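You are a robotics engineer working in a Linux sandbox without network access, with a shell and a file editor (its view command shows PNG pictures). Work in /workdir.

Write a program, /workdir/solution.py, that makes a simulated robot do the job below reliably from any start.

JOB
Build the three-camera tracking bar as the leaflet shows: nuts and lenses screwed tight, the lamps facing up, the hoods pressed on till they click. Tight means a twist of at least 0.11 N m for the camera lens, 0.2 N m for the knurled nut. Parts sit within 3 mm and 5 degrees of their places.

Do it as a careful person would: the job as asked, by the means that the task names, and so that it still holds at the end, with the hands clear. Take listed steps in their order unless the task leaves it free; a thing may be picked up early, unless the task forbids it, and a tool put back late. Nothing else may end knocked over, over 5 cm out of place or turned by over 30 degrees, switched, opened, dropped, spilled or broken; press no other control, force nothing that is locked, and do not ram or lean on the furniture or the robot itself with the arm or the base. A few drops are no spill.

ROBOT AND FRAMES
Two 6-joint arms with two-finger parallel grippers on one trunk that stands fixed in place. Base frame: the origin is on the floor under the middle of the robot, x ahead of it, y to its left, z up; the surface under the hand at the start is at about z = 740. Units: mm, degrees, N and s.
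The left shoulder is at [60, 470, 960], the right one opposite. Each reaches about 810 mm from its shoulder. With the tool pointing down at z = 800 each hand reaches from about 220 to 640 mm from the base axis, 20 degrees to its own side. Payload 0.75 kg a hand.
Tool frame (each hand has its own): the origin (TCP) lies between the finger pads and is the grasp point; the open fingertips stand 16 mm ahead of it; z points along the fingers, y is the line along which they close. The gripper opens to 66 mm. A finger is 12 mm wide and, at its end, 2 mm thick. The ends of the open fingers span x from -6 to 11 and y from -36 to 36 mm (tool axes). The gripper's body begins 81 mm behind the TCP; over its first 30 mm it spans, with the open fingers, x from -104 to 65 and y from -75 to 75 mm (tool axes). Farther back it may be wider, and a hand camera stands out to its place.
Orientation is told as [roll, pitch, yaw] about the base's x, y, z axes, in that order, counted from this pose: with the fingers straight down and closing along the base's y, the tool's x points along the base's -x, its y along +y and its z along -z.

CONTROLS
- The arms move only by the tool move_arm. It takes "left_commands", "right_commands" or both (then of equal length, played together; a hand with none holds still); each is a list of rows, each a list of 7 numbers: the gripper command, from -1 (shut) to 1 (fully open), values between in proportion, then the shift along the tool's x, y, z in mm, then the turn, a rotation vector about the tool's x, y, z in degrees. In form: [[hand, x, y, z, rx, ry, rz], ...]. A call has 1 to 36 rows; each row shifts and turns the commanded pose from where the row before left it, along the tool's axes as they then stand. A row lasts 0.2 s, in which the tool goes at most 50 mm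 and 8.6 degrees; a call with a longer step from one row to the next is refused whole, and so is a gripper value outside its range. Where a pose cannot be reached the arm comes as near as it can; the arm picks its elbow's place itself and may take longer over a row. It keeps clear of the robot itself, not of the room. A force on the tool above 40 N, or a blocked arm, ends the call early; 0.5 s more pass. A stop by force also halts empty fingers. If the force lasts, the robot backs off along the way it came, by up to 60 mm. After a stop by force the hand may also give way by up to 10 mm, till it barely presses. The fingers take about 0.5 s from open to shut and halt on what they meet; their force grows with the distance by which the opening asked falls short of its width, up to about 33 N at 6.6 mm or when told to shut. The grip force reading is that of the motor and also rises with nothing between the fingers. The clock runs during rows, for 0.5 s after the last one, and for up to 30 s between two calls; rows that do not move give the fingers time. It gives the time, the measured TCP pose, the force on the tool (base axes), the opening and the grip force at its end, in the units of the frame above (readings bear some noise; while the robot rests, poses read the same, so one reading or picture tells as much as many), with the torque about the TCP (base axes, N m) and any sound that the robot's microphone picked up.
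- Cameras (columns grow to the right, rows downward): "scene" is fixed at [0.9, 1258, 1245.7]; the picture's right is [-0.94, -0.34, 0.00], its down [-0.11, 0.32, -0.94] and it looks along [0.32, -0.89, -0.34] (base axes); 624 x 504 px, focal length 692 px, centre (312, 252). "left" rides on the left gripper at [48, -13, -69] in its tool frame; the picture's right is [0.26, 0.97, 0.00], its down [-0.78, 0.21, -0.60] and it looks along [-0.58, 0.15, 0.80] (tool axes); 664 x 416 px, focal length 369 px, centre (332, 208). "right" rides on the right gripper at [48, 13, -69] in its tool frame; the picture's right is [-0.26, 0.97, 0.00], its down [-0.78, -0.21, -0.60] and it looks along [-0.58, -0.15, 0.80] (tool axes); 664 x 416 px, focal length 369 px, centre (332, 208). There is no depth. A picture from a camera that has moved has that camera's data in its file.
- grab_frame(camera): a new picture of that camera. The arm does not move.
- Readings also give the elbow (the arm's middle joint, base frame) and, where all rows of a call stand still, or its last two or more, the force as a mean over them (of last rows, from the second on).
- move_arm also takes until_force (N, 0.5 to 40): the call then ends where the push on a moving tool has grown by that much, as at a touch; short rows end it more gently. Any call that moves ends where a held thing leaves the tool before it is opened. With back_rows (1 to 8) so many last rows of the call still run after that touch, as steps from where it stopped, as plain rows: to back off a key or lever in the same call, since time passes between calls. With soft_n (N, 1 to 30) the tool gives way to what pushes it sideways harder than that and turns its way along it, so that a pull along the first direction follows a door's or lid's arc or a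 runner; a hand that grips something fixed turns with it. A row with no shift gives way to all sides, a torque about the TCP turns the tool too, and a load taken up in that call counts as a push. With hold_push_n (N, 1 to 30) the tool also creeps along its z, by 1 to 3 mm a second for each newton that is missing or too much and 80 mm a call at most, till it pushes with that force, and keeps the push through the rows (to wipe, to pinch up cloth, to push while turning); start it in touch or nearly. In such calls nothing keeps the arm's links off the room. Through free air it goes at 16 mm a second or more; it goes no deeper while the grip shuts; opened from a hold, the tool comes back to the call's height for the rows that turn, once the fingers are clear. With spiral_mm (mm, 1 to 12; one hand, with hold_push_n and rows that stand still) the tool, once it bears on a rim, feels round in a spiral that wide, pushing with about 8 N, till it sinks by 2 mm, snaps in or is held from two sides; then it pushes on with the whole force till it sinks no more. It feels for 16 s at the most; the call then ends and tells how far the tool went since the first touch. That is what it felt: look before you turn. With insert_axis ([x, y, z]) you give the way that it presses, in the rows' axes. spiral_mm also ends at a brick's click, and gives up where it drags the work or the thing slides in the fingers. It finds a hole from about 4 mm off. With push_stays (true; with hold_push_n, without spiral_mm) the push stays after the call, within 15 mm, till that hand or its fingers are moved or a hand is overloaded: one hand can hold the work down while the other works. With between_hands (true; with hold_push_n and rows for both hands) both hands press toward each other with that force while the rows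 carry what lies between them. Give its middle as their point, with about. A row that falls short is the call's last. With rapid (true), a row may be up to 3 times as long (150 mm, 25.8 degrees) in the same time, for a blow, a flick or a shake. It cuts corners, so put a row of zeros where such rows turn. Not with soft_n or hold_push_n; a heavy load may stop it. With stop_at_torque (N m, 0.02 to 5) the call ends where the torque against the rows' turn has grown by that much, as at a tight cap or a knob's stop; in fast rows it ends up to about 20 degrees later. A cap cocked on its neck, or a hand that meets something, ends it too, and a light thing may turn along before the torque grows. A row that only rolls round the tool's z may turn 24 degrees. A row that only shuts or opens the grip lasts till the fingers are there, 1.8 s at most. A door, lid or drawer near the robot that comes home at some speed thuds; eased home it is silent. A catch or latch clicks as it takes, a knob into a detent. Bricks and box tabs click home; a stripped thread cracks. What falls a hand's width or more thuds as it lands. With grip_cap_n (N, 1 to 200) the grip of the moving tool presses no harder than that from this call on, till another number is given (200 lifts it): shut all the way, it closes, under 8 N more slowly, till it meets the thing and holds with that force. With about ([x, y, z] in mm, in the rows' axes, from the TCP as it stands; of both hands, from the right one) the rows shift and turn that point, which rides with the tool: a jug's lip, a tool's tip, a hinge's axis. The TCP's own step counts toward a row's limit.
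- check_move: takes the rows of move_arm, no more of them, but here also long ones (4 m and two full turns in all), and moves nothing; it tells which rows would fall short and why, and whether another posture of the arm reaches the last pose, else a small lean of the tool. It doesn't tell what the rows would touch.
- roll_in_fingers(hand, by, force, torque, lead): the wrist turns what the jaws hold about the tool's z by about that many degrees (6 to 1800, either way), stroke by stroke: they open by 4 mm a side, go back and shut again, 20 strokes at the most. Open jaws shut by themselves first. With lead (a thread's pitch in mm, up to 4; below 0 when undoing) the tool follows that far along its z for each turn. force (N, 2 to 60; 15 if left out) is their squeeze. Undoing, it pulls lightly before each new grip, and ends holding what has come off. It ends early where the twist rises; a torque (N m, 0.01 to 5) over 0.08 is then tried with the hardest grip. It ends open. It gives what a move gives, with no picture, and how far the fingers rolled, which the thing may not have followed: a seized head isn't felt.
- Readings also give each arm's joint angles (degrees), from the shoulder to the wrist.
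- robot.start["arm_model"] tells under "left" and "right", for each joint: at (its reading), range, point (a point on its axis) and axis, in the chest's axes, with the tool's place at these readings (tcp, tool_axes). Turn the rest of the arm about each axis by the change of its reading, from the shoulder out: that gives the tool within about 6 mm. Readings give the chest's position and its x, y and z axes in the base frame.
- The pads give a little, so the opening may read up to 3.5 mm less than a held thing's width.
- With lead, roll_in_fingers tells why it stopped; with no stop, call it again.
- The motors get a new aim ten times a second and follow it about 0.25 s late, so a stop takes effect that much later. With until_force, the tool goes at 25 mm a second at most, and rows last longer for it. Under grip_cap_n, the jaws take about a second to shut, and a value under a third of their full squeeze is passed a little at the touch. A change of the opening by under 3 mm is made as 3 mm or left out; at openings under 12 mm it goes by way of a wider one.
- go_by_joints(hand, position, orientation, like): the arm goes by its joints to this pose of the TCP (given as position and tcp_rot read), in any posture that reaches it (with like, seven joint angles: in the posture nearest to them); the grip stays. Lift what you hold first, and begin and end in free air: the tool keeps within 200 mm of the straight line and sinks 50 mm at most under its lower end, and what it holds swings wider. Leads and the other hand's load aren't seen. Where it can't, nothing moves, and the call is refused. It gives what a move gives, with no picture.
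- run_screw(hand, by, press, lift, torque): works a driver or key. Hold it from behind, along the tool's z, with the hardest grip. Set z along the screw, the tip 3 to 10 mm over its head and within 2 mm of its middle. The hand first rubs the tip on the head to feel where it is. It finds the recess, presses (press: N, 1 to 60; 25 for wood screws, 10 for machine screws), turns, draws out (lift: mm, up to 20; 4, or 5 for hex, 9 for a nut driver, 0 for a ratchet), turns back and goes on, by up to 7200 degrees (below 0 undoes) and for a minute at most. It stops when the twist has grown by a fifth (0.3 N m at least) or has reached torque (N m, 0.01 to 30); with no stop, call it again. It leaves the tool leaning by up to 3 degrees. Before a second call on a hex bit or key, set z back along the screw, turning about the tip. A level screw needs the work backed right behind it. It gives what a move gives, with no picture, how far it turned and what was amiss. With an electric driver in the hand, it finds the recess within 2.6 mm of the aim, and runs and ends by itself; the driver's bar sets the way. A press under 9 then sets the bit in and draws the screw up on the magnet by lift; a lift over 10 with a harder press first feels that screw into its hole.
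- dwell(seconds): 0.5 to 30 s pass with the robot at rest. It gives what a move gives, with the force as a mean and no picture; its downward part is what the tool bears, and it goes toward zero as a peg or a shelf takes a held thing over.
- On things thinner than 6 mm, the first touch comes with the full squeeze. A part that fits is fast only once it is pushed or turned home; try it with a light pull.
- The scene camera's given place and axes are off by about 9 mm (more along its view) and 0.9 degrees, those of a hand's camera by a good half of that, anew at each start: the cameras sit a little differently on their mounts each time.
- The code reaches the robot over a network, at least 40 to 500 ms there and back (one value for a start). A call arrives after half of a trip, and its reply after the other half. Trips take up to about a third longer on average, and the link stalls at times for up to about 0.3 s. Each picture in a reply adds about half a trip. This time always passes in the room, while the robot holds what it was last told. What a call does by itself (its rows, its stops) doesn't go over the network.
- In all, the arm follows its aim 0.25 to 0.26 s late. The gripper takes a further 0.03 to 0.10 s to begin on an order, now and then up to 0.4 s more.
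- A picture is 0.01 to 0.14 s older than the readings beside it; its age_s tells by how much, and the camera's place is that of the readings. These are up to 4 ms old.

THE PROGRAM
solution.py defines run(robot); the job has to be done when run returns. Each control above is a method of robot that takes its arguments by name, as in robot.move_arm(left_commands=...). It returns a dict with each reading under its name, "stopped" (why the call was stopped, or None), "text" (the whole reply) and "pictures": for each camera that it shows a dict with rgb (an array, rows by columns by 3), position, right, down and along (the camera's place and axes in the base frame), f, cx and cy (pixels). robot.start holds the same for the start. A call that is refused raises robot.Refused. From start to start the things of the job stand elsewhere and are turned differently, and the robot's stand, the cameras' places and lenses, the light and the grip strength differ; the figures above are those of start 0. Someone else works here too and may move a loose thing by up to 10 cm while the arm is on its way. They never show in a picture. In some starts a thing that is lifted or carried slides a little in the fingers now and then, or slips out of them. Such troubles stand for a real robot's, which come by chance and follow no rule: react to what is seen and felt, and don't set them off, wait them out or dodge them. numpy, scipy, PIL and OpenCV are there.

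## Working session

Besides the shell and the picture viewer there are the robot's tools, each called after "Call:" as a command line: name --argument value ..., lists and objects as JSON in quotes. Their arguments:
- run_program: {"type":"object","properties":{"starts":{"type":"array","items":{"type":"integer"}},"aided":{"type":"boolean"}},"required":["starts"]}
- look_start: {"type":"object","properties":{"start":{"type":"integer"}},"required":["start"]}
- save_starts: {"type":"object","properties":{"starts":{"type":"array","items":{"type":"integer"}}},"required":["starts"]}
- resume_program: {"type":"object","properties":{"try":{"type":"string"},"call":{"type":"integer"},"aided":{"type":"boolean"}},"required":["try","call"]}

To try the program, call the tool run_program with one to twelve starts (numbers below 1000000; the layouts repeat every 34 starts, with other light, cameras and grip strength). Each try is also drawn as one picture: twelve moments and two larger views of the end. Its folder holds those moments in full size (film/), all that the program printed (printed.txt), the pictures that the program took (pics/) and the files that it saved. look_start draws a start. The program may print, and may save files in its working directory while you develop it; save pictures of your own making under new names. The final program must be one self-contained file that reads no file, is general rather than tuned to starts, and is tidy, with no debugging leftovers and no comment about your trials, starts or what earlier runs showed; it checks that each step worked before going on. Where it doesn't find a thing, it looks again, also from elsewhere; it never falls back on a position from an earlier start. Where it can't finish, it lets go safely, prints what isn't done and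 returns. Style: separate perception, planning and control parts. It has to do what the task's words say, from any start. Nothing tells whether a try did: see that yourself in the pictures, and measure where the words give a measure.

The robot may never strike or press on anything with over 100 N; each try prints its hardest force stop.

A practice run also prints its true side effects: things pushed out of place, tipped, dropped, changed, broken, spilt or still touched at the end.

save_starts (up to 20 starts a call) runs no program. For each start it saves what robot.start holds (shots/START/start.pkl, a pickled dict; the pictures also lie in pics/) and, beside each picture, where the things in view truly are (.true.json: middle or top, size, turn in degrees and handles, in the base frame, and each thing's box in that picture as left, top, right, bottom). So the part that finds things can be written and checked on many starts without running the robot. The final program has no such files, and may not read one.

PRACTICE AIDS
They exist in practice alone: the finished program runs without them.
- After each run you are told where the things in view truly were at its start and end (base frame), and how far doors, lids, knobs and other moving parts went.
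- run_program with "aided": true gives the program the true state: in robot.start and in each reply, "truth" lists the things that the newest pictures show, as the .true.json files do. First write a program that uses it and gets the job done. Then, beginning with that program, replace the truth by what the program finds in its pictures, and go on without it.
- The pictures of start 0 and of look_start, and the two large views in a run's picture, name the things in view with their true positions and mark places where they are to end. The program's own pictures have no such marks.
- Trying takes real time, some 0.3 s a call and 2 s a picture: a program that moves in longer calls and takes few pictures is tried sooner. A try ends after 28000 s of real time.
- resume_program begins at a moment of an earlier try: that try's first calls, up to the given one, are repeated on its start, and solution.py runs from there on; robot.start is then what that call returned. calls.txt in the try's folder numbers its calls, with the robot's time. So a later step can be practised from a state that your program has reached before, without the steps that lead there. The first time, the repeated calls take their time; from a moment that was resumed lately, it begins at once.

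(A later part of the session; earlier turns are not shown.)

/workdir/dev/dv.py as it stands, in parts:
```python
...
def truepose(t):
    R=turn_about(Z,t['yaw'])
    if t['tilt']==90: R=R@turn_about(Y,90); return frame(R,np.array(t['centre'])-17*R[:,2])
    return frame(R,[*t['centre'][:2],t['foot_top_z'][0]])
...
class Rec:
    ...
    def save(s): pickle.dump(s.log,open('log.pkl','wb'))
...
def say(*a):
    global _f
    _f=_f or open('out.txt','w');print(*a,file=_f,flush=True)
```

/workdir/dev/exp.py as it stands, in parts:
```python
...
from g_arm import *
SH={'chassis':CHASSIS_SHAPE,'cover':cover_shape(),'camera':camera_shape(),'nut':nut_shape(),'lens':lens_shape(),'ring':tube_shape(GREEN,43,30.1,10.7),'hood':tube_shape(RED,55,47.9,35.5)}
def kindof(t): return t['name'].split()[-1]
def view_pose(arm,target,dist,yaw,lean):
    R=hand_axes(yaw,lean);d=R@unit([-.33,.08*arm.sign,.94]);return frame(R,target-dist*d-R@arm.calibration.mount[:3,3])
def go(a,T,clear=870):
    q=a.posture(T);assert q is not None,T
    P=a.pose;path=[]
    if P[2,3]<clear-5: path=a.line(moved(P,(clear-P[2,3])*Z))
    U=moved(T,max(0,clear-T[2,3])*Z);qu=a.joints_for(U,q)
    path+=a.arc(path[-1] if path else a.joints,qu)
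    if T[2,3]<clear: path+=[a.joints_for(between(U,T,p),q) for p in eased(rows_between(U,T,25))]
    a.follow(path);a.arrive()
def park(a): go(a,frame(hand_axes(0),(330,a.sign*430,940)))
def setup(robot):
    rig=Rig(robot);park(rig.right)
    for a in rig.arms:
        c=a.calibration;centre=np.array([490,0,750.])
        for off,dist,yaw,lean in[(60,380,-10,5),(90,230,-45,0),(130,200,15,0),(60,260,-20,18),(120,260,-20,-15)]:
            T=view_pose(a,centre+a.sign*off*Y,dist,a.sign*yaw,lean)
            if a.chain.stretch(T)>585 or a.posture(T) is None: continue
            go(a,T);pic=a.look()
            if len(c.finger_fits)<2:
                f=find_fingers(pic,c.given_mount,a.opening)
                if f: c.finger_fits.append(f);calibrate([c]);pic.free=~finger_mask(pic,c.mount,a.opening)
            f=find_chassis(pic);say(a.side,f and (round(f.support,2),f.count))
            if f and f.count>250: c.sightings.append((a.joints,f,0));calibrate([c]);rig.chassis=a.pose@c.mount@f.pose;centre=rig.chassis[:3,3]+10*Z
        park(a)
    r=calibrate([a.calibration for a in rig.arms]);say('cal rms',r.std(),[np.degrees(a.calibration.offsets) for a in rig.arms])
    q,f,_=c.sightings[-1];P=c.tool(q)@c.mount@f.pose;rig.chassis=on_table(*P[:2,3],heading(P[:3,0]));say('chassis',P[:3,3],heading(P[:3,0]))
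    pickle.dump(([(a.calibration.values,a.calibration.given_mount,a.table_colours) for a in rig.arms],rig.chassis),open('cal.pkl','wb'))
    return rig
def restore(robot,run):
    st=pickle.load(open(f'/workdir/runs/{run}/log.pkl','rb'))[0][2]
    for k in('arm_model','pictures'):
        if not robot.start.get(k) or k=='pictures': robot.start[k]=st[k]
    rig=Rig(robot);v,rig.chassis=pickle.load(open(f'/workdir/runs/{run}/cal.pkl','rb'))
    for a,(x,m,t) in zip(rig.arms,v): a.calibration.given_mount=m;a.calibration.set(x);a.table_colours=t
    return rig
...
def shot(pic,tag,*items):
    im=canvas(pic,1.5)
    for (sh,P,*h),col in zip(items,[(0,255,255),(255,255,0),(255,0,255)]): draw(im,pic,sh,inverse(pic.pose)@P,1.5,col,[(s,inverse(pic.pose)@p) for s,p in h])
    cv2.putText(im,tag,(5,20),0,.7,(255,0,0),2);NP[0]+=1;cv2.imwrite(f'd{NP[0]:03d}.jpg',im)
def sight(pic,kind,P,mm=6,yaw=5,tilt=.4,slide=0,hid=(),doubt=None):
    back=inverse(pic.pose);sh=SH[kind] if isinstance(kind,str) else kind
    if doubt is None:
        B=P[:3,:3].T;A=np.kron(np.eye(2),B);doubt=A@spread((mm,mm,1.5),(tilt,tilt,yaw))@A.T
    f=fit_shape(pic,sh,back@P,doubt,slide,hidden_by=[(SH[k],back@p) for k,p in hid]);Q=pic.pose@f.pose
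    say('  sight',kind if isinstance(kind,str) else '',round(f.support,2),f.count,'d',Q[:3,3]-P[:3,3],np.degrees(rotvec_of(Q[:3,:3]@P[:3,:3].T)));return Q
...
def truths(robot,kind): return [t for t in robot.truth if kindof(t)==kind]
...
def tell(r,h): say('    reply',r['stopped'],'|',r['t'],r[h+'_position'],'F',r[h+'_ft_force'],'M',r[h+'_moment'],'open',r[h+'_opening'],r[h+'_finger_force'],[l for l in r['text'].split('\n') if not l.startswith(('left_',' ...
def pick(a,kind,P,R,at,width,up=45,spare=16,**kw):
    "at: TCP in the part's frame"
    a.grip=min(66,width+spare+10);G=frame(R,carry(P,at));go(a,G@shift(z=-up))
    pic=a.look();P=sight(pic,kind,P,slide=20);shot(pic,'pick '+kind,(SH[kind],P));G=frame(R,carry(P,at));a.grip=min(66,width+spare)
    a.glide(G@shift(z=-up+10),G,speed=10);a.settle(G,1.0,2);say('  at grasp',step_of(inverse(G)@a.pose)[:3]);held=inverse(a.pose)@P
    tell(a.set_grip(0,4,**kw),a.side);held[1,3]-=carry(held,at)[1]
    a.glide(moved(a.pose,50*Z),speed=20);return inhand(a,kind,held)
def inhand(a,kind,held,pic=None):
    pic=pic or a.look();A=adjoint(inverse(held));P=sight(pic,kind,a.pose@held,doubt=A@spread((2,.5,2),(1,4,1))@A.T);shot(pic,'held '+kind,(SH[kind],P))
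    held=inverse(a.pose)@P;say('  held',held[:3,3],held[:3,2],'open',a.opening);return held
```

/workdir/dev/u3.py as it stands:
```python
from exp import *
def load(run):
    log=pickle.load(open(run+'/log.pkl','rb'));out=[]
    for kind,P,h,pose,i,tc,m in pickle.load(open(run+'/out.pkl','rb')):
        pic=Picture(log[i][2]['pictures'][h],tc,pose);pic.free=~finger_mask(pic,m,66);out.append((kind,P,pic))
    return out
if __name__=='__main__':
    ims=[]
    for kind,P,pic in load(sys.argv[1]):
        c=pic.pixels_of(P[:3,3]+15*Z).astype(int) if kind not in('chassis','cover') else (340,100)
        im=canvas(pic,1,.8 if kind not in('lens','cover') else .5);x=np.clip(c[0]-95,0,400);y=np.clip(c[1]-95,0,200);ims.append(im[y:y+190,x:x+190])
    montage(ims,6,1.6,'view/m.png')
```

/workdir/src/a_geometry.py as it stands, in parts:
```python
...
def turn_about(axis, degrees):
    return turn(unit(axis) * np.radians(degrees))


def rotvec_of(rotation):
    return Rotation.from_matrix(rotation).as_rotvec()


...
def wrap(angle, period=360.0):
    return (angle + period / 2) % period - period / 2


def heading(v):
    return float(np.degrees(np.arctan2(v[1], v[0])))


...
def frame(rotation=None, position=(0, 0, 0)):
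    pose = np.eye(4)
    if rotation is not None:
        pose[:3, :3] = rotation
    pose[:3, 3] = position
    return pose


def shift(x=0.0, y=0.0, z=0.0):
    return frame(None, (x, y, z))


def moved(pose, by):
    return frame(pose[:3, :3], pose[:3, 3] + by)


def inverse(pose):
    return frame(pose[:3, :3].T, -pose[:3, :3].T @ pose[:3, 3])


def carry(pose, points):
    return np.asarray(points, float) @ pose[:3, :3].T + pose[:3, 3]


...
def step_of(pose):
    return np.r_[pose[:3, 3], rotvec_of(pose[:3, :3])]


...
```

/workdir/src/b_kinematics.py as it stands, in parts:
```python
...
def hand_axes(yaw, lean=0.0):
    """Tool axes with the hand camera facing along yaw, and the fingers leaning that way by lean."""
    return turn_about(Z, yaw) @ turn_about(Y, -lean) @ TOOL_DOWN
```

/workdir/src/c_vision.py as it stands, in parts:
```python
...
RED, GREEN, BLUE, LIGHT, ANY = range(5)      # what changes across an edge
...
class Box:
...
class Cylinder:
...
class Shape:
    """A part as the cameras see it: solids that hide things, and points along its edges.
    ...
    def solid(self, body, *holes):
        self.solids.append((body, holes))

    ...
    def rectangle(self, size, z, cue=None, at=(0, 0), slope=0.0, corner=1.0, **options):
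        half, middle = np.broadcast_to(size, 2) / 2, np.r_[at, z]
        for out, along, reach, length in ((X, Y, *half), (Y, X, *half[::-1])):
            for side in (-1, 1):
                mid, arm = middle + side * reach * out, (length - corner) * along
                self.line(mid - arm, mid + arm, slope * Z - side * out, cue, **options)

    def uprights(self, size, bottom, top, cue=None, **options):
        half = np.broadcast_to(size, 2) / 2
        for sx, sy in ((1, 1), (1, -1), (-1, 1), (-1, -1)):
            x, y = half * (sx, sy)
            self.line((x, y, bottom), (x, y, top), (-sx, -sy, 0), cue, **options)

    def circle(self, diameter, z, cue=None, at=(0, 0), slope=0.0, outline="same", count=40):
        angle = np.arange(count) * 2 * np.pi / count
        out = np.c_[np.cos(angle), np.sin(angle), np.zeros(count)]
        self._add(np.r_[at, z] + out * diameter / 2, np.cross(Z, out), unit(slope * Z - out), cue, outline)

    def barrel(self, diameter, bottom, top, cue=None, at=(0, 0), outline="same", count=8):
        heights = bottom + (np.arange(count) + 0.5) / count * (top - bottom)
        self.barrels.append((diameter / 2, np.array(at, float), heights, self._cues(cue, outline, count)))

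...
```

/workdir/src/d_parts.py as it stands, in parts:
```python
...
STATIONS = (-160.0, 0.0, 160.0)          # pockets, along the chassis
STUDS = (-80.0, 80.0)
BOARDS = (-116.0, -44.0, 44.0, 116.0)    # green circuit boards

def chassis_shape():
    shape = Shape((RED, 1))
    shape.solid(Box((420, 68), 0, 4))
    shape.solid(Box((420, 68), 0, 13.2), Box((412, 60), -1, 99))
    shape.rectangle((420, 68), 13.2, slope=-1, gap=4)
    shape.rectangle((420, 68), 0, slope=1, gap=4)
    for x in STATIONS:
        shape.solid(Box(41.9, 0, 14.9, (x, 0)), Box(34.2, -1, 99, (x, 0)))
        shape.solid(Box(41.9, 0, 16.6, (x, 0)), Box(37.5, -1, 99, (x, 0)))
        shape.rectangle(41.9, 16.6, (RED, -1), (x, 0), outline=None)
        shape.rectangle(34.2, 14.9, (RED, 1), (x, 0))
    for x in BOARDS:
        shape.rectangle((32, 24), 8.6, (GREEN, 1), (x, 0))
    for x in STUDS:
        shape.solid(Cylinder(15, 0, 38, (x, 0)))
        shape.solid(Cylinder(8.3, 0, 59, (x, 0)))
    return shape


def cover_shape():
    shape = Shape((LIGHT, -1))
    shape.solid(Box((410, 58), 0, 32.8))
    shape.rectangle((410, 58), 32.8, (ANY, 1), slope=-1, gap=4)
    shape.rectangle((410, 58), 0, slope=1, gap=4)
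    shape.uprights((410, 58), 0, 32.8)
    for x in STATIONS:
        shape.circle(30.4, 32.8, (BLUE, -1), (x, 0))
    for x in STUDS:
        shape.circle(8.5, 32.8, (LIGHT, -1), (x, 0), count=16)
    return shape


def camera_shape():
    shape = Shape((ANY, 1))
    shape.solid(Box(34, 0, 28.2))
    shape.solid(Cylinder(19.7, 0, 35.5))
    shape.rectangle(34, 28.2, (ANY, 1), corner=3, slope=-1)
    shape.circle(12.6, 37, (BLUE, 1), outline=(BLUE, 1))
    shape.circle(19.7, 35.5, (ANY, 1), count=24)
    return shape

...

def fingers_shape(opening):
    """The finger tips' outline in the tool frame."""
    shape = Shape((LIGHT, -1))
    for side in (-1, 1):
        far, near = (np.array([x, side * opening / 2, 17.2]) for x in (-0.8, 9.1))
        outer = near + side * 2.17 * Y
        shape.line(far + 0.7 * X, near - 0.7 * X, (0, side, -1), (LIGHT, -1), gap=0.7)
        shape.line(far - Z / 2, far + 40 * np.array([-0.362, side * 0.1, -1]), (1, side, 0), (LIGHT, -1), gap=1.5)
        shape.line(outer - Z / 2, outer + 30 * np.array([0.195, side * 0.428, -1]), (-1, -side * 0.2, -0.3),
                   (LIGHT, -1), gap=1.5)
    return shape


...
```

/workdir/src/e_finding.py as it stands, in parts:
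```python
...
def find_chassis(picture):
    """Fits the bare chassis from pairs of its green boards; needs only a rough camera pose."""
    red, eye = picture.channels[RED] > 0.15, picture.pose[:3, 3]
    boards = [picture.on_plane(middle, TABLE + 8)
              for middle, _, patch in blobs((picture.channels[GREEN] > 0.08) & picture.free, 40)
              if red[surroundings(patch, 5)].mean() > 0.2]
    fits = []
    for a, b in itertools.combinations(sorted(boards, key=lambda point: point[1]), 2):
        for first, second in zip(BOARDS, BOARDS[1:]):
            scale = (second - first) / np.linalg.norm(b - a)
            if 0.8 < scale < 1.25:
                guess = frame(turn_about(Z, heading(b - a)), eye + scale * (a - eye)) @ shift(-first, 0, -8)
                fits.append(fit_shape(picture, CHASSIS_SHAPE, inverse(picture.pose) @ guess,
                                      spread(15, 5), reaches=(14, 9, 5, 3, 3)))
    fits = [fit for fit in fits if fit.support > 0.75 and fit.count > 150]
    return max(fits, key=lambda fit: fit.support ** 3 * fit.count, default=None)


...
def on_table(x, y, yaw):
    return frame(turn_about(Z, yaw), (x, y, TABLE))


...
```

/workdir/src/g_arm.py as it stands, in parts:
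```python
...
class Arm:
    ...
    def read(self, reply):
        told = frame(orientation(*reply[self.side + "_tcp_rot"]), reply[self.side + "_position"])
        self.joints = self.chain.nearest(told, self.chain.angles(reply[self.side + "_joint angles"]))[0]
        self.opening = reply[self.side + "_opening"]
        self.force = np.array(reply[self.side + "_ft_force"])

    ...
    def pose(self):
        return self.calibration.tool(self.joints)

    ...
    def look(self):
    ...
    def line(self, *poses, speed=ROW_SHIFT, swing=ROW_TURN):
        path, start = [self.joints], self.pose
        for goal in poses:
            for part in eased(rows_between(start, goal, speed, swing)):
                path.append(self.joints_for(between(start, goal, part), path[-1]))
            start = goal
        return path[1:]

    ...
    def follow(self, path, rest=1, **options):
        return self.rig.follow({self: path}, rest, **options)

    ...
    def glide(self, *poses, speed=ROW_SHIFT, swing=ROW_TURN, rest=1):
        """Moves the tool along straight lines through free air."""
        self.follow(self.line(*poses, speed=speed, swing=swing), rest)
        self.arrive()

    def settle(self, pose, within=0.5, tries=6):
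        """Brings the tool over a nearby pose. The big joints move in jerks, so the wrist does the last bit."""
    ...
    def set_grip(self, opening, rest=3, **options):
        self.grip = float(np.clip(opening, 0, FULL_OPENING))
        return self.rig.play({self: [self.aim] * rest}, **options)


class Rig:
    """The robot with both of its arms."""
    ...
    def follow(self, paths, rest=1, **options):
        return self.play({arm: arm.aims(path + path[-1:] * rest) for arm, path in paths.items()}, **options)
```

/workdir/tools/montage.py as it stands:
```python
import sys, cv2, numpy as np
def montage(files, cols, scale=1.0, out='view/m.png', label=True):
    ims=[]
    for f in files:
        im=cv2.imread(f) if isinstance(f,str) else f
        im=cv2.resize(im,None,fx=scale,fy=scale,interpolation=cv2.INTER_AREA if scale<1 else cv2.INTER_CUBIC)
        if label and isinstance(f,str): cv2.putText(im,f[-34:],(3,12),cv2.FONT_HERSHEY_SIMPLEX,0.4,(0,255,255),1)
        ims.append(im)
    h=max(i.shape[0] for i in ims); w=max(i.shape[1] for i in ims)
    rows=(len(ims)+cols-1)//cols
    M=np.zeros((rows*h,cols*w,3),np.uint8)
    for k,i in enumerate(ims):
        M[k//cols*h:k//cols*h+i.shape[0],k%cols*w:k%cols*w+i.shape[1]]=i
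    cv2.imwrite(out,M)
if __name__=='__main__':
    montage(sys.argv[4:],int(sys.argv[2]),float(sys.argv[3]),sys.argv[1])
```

View /workdir/view/m.png

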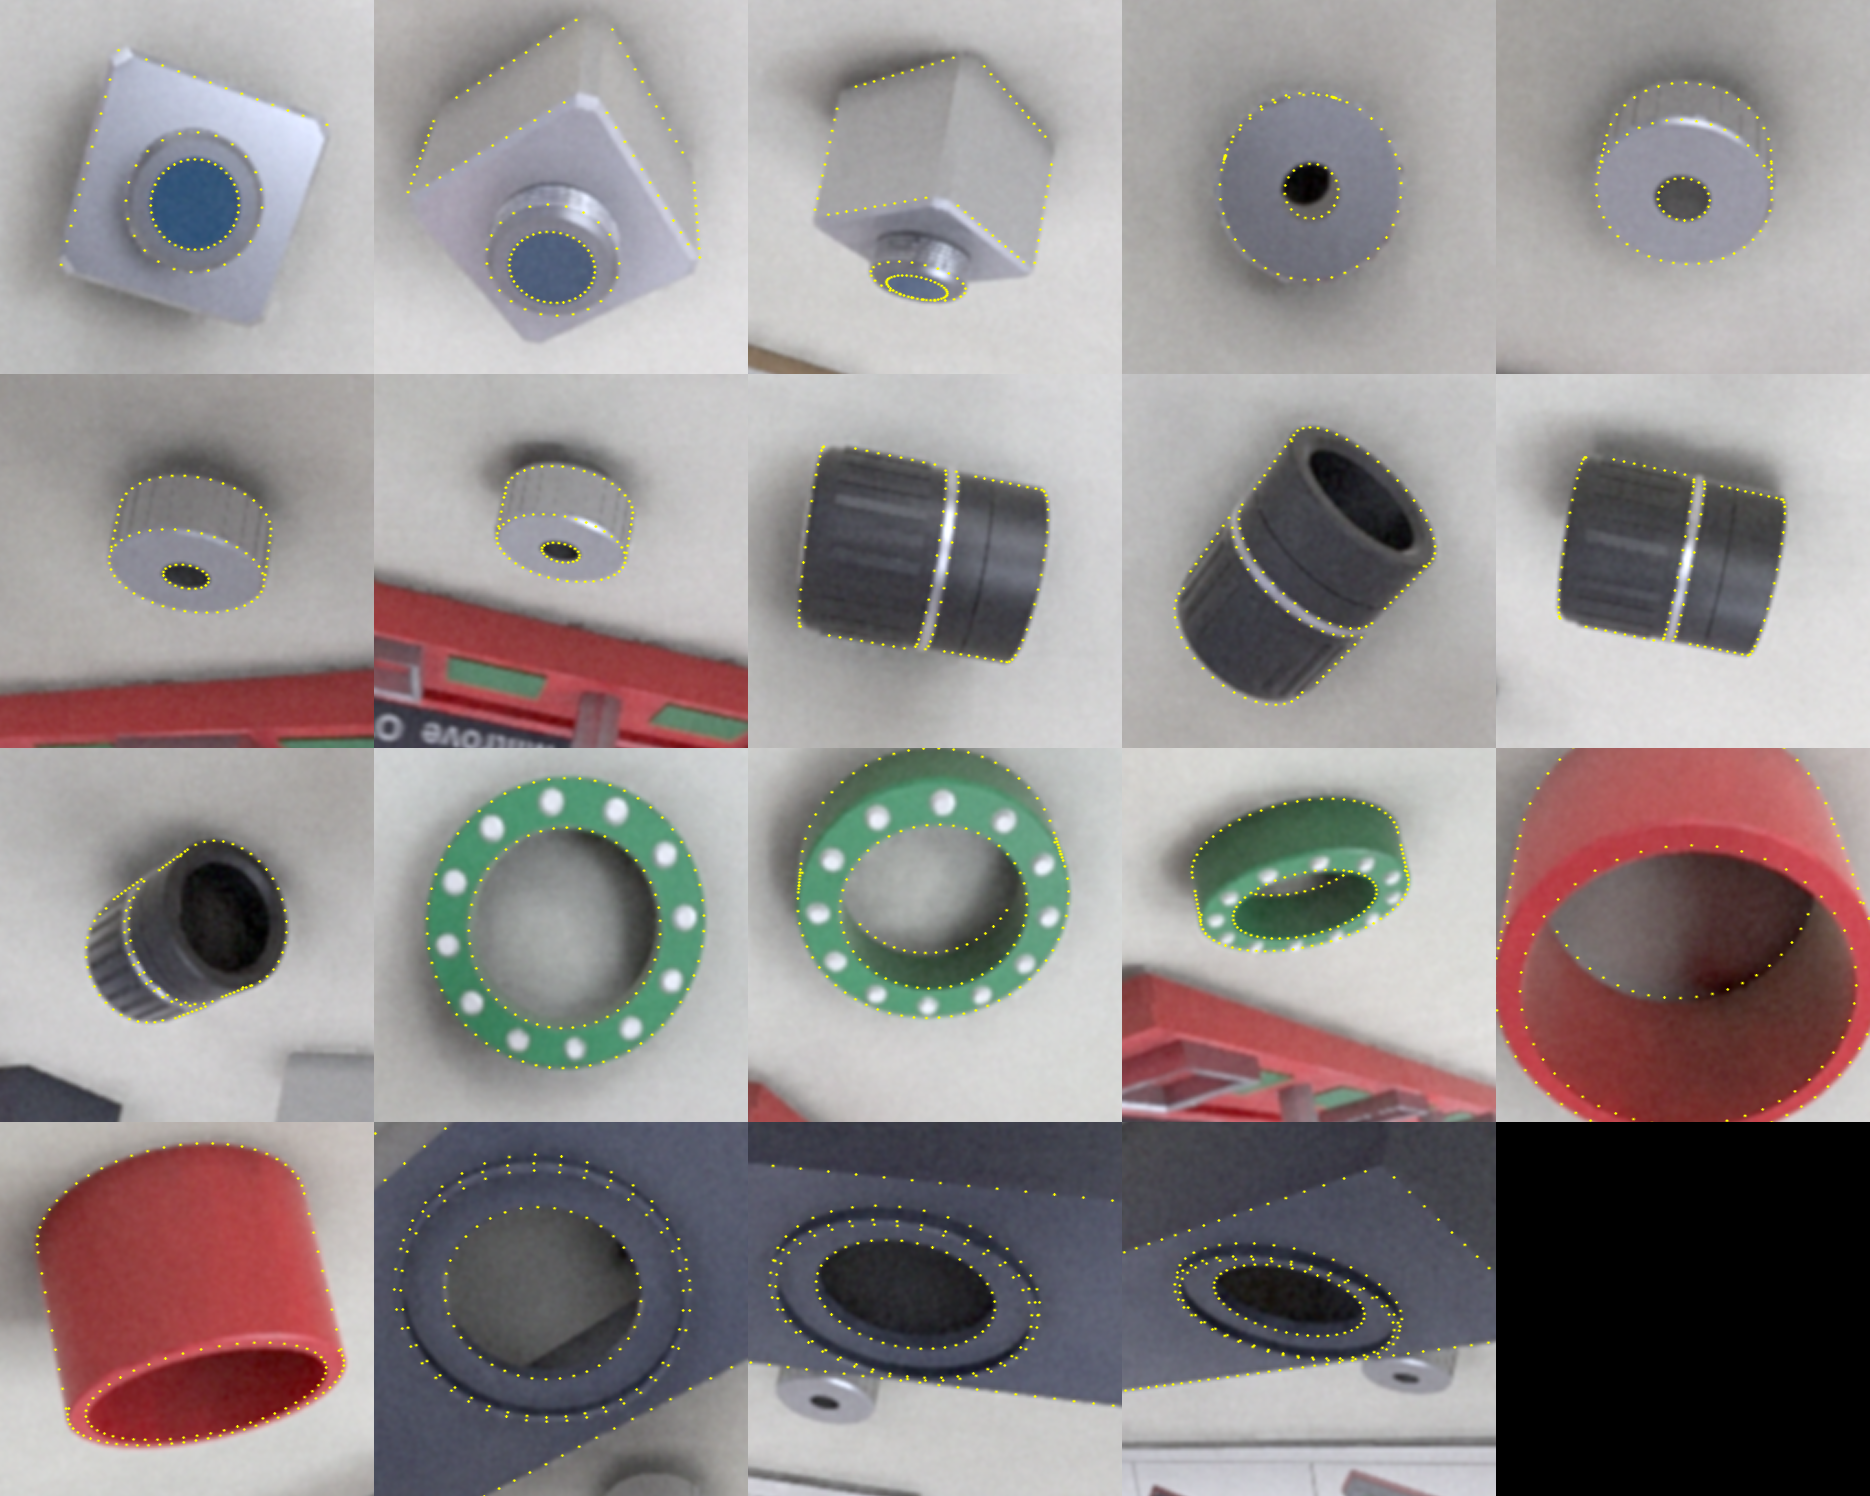

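```bash
cd /workdir
python - <<'E'
s=open('src/d_parts.py').read()
old=s[s.index('def chassis_shape'):s.index('def fingers_shape')]
new='''def chassis_shape():
    shape = Shape((RED, 1))
    shape.solid(Box((420.6, 68.6), 3.3, 11))
    shape.solid(Box((420.6, 68.6), 3.3, 15.3), Box((411, 58.8), -1, 99))
    shape.rectangle((420.6, 68.6), 15.3, slope=-1, gap=4)
    shape.rectangle((420.6, 68.6), 3.3, slope=1, gap=4)
    for x in STATIONS:
        shape.solid(Box(41.7, 11, 18.1, (x, 0)), Box(34.2, -1, 99, (x, 0)))
        shape.solid(Box(41.7, 11, 19.7, (x, 0)), Box(37.3, -1, 99, (x, 0)))
        shape.rectangle(41.7, 19.7, (RED, -1), (x, 0), outline=None)
        shape.rectangle(34.2, 18.1, (RED, 1), (x, 0))
    for x in BOARDS:
        shape.rectangle((32.1, 24.3), 11.6, (GREEN, 1), (x, 0))
    for x in STUDS:
        shape.solid(Cylinder(14, 11, 40.5, (x, 0)))
        shape.solid(Cylinder(8.3, 11, 59, (x, 0)))
    return shape


def cover_shape():
    shape = Shape((LIGHT, -1))
    shape.solid(Box((410, 57.8), 0, 32.9))
    shape.rectangle((410, 57.8), 32.9, (ANY, 1), slope=-1, gap=4)
    shape.rectangle((410, 57.8), 0, slope=1, gap=4)
    shape.uprights((410, 57.8), 0, 32.9)
    for x in STATIONS:
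        shape.solid(Cylinder(46.5, 32.9, 35.7, (x, 0)), Cylinder(44.4, 0, 99, (x, 0)))
        shape.circle(31.2, 33, (ANY, 1), (x, 0))
    for x in STUDS:
        shape.circle(9, 33, (LIGHT, -1), (x, 0), count=16)
    return shape


def camera_shape():
    shape = Shape((ANY, 1))
    shape.solid(Box(33.6, 0, 28.2))
    shape.solid(Box(31.6, 0, 29.4))
    shape.solid(Cylinder(19.8, 0, 35.8))
    shape.rectangle(33.6, 28.2, (ANY, 1), corner=3, slope=-1)
    shape.rectangle(33.6, 0.2, corner=3, slope=1)
    shape.circle(12.7, 37, (BLUE, 1), outline=(BLUE, 1))
    shape.circle(19.8, 35.8, (ANY, 1), count=24)
    return shape


def nut_shape():
    shape = Shape((ANY, 1))
    shape.solid(Cylinder(26.5, 5.8, 15.6))
    shape.circle(26.5, 15.6, (ANY, 1), slope=-1)
    shape.circle(26.5, 5.8, slope=1)
    shape.circle(8.2, 16, (LIGHT, -1), count=20)
    shape.barrel(26.5, 6.8, 14.6, count=5)
    return shape


def lens_shape():
    shape = Shape((LIGHT, -1))
    shape.solid(Cylinder(26.8, 0.4, 33.7))
    shape.circle(26.8, 0.4, slope=1)
    shape.circle(26.8, 33.7, slope=-1)
    shape.barrel(26.8, 1, 12.7)
    shape.barrel(27.7, 17, 31)
    shape.circle(27.1, 13.9, (LIGHT, 1), slope=100, outline=None)
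    shape.circle(27.1, 15.7, (LIGHT, 1), slope=-100, outline=None)
    return shape


def tube_shape(cue, outer, inner, height):
    shape = Shape((cue, 1))
    shape.solid(Cylinder(outer, 0, height), Cylinder(inner, -1, 99))
    shape.circle(outer, height, slope=-1, count=60)
    shape.circle(outer, 0, slope=1, count=60)
    shape.barrel(outer, 0, height)
    shape.circle(inner, height, (LIGHT, -1), outline=(cue, -1), count=48)
    shape.circle(inner, 0, slope=-1, outline=(cue, -1), count=48)
    return shape


'''
s=s.replace(old,new);open('src/d_parts.py','w').write(s)
s=open('src/e_finding.py').read().replace('TABLE + 8','TABLE + 11.6').replace('-first, 0, -8)','-first, 0, -11.6)');open('src/e_finding.py','w').write(s)
s=open('dev/exp.py').read().replace('43,30.1,10.7','43,29.8,10.2').replace("def setup(robot):\n    rig=Rig(robot);","def setup(robot):\n    rig=Rig(robot);rig.first=robot.start.get('truth');")
s=s.replace("    rig=Rig(robot);v,","    rig=Rig(robot);rig.first=st['truth'];v,")
s+='''
def first(rig,kind,p=(0,0)): return truepose(min([t for t in rig.first if kindof(t)==kind],key=lambda t:np.linalg.norm(np.array(t['centre'][:2])-p)))
def along(P): return P if P[1,0]>0 else P@frame(turn_about(Z,180))
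def place_camera(rig,a,P,x):
    held=pick(a,'camera',P,hand_axes(wrap(heading(P[:3,0]),90)),(0,0,31),34)
    C=rig.chassis;S=C@shift(x,0,11)
    S=min([S@frame(turn_about(Z,90*k)) for k in range(4)],key=lambda s:abs(heading(-(s@inverse(held))[:3,0])));rel=inverse(C)@S
    go(a,moved(S@inverse(held),20*Z))
    for up in(13,):
        pic=a.look();held=inhand(a,'camera',held,pic);C=sight(pic,'chassis',C,3,1,hid=[('camera',a.pose@held)])
        G=C@rel@inverse(held);a.settle(moved(G,up*Z))
    a.follow(a.line(moved(G,-6*Z),speed=4));say('camera end',step_of(inverse(C@rel)@a.pose@held))
    a.set_grip(46);a.glide(moved(a.pose,50*Z));rig.chassis=on_table(*C[:2,3],heading(C[:3,0]))
'''
open('dev/exp.py','w').write(s)
E
cat > solution.py <<'E'
import sys; sys.path.insert(0,'/workdir/dev')
from exp import *
def run(robot):
    robot=Rec(robot)
    try:
        rig=setup(robot);L,R=rig.arms;a=L
        place_camera(rig,L,first(rig,'camera',(404,374)),160);place_camera(rig,L,first(rig,'camera',(615,406)),0);say('calls',len(robot.log))
        P=along(first(rig,'cover'))
        held=pick(a,'cover',P,hand_axes(heading(P[:3,0])-180,25),(0,0,29),58,up=40)
        C=rig.chassis;G=C@shift(0,0,11)@inverse(held);go(a,moved(G,32*Z),clear=860)
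        go(R,view_pose(R,carry(C,(-90,0,35)),230,40,20))
        for up in(24,23,23):
            pic=R.look();Q=sight(pic,'cover',a.pose@held,3,1,1);Cs=sight(pic,'chassis',C,3,1,hid=[('cover',Q)]);shot(pic,'obs',(SH['cover'],Q),(SH['chassis'],Cs,(SH['cover'],Q)))
            rel=inverse(Cs)@Q;say('rel',rel[:3,3],np.degrees(rotvec_of(rel[:3,:3])));G=a.pose@inverse(held@inverse(rel)@shift(0,0,11)) if 0 else (a.pose@held@inverse(rel))@shift(0,0,11)@inverse(held)
            a.settle(moved(G,up*Z))
        for d in(12,0,-8):
            tell(a.follow(a.line(moved(G,d*Z),speed=4)),a.side);say(d,step_of(inverse(G)@a.pose))
        pic=R.look();shot(pic,'down');a.set_grip(66);a.glide(moved(a.pose,60*Z));park(R);pic=a.look();say(truths(robot,'cover'),truths(robot,'chassis'));say('calls',len(robot.log))
    finally: robot.save()
E
```

```text
(no output)
```

Call:
run_program --starts '[0]' --aided true

```text
start 0: the program ran to its end; ended at 167 s after 91 calls; force stops 0; side effects: none; picture: runs/016_start0/film.png
truly, at the start (base frame, mm): tracker chassis middle [424.0, 107.0, 770.0], turned -91.0 degrees; tracker cover middle [542.0, 121.0, 758.0], turned 87.0 degrees; tracker camera middle [404.0, 374.0, 758.0], turned -39.0 degrees; lamp ring middle [590.0, -131.0, 745.0], turned 26.0 degrees; tracker camera middle [615.0, 406.0, 758.0], turned -26.0 degrees; lamp ring middle [282.0, -210.0, 745.0], turned 139.0 degrees; tracker camera middle [643.0, 161.0, 758.0], turned 141.0 degrees; lamp ring middle [421.0, -179.0, 745.0], turned -154.0 degrees; camera lens middle [515.0, 410.0, 754.0], turned -10.0 degrees; lens hood middle [327.0, -50.0, 758.0], turned 59.0 degrees; camera lens middle [327.0, 534.0, 754.0], turned 178.0 degrees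; lens hood middle [522.0, -312.0, 758.0], turned 26.0 degrees; camera lens middle [324.0, 156.0, 754.0], turned -124.0 degrees; lens hood middle [385.0, -335.0, 758.0], turned -90.0 degrees; knurled nut middle [299.0, 31.0, 748.0], turned 46.0 degrees; knurled nut middle [341.0, 329.0, 748.0], turned -160.0 degrees
truly, at the end (base frame, mm): tracker chassis middle [424.0, 107.0, 770.0], turned -91.0 degrees; tracker cover middle [425.0, 106.0, 769.0], turned 89.0 degrees; tracker camera middle [426.0, 267.0, 769.0], turned -1.0 degrees; lamp ring middle [590.0, -131.0, 745.0], turned 26.0 degrees; tracker camera middle [424.0, 108.0, 769.0], turned 0.0 degrees; lamp ring middle [282.0, -210.0, 745.0], turned 139.0 degrees; tracker camera middle [643.0, 161.0, 758.0], turned 141.0 degrees; lamp ring middle [421.0, -179.0, 745.0], turned -154.0 degrees; camera lens middle [515.0, 410.0, 754.0], turned -10.0 degrees; lens hood middle [327.0, -50.0, 758.0], turned 59.0 degrees; camera lens middle [327.0, 534.0, 754.0], turned 178.0 degrees; lens hood middle [522.0, -312.0, 758.0], turned 26.0 degrees; camera lens middle [324.0, 156.0, 754.0], turned -124.0 degrees; lens hood middle [385.0, -335.0, 758.0], turned -90.0 degrees; knurled nut middle [299.0, 31.0, 748.0], turned 46.0 degrees; knurled nut middle [341.0, 329.0, 748.0], turned -160.0 degrees
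```

```bash
cd /workdir; R=$(ls -d runs/* | tail -1); cat $R/out.txt; python tools/montage.py view/m.png 3 0.6 $(ls $R/d*.jpg | tail -6)
```

```text
left (0.92, 639)
left (0.87, 329)
left (0.98, 290)
left (0.99, 544)
left (0.98, 370)
right (1.0, 366)
right (1.0, 512)
cal rms 0.4525511173178765 [array([-0.02,  0.21, -0.11, -0.24, -0.27,  1.55]), array([ 0.61,  0.05,  0.16, -0.96, -0.63, -0.59])]
chassis [427.06 108.32 740.03] 89.15226746718221
  sight camera 0.93 119 d [2.48 0.81 0.34] [-0.04  0.05  0.65]
  at grasp [0.14 0.02 1.93]
    reply None | 44.0 [405.6, 375.5, 770.4] F [1.6, -0.3, 7.1] M [0.17, 0.19, 0.06] open 33.0 32.8 []
  sight camera 0.96 91 d [ 1.05 -0.21 -0.33] [-0.35  0.01 -0.38]
  held [-1.04  0.74 29.4 ] [ 0. -0. -1.] open 33.0
  sight camera 0.98 91 d [-0.29 -0.13 -0.01] [-0.24  0.39 -0.18]
  held [-0.76  0.6  29.41] [-0.  0. -1.] open 33.0
  sight chassis 0.89 116 d [-1.02  0.44  0.3 ] [0.04 0.05 0.1 ]
camera end [ 0.34 -0.19 -0.64 -0.   -0.    0.  ]
  sight camera 0.9 119 d [ 1.66  1.53 -0.1 ] [-0.1   0.24 -0.39]
  at grasp [ 0.19 -0.67  2.36]
    reply None | 76.8 [615.1, 406.1, 769.6] F [-9.3, 2.5, 3.4] M [0.05, -0.16, -0.09] open 33.0 32.7 []
  sight camera 0.95 91 d [1.01 0.11 0.07] [-0.31 -0.24  0.  ]
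  held [-1.06  0.56 28.55] [ 0.01  0.   -1.  ] open 33.0
  sight camera 0.99 91 d [-0.29  0.07 -0.1 ] [ 0.08  0.49 -0.07]
  held [-0.76  0.63 28.64] [-0.  0. -1.] open 33.0
  sight chassis 0.97 177 d [0.82 0.58 0.63] [-0.07  0.03  0.05]
camera end [-0.47  0.15 -0.48 -0.   -0.    0.  ]
calls 53
  sight cover 0.94 223 d [ 2.95  1.84 -0.39] [ 0.08  0.07 -0.1 ]
  at grasp [-0.24  0.45  1.79]
    reply None | 114.8 [544.5, 120.9, 768.9] F [-1.3, 1.6, 3.4] M [0.19, 0.36, -0.35] open 57.6 33.3 []
  sight cover 0.92 198 d [ 0.68 -1.43  0.36] [-0.7  -0.13  0.  ]
  held [11.12  0.65 24.7 ] [-0.41  0.   -0.91] open 57.6
  sight cover 0.78 248 d [ 0.25  2.2  -0.42] [ 0.14  0.47 -0.11]
  sight chassis 0.96 139 d [-0.37  0.44  0.31] [ 0.06  0.03 -0.09]
rel [-0.04 -2.73 50.59] [-0.87  0.12  0.37]
  sight cover 0.75 248 d [-0.11  2.38 -0.22] [ 0.12  0.47 -0.17]
  sight chassis 0.97 37 d [-0.14  0.   -0.02] [ 0.01 -0.   -0.19]
rel [ 1.44 -0.74 33.28] [-0.3  -0.12 -0.15]
  sight cover 0.77 243 d [ 0.13  2.14 -0.06] [ 0.11  0.45 -0.06]
  sight chassis 1.0 36 d [ 0.02 -0.    0.  ] [ 0.01 -0.   -0.19]
rel [ 0.11  1.57 33.19] [ 0.33  0.27 -0.03]
    reply None | 155.4 [423.6, 105.8, 790.7] F [-4.1, 3.5, -1.0] M [0.07, 0.09, -0.01] open 57.6 32.5 []
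12 [-5.7  -1.1  -9.58  0.   -0.   -0.  ]
    reply None | 157.5 [424.4, 107.0, 779.9] F [-8.4, 5.3, 2.3] M [0.29, 0.1, 0.08] open 57.6 33.0 []
0 [-0.07 -0.44 -0.24  0.01  0.   -0.01]
    reply None | 159.6 [425.8, 106.3, 779.8] F [-3.5, 7.6, 15.4] M [0.38, 0.47, -0.09] open 57.6 32.9 []
-8 [-0.63  0.96  0.14  0.01 -0.01 -0.01]
[{'name': 'tracker cover', 'centre': [425.0, 106.0, 769.0], 'size': [410.0, 58.0, 36.0], 'yaw': 89.0, 'tilt': 0, 'foot_top_z': [751.0, 787.0]}] [{'name': 'tracker chassis', 'centre': [424.0, 107.0, 770.0], 'size': [420.0, 68.0, 60.0], 'yaw': -91.0, 'tilt': 0, 'foot_top_z': [740.0, 800.0]}]
calls 92
```

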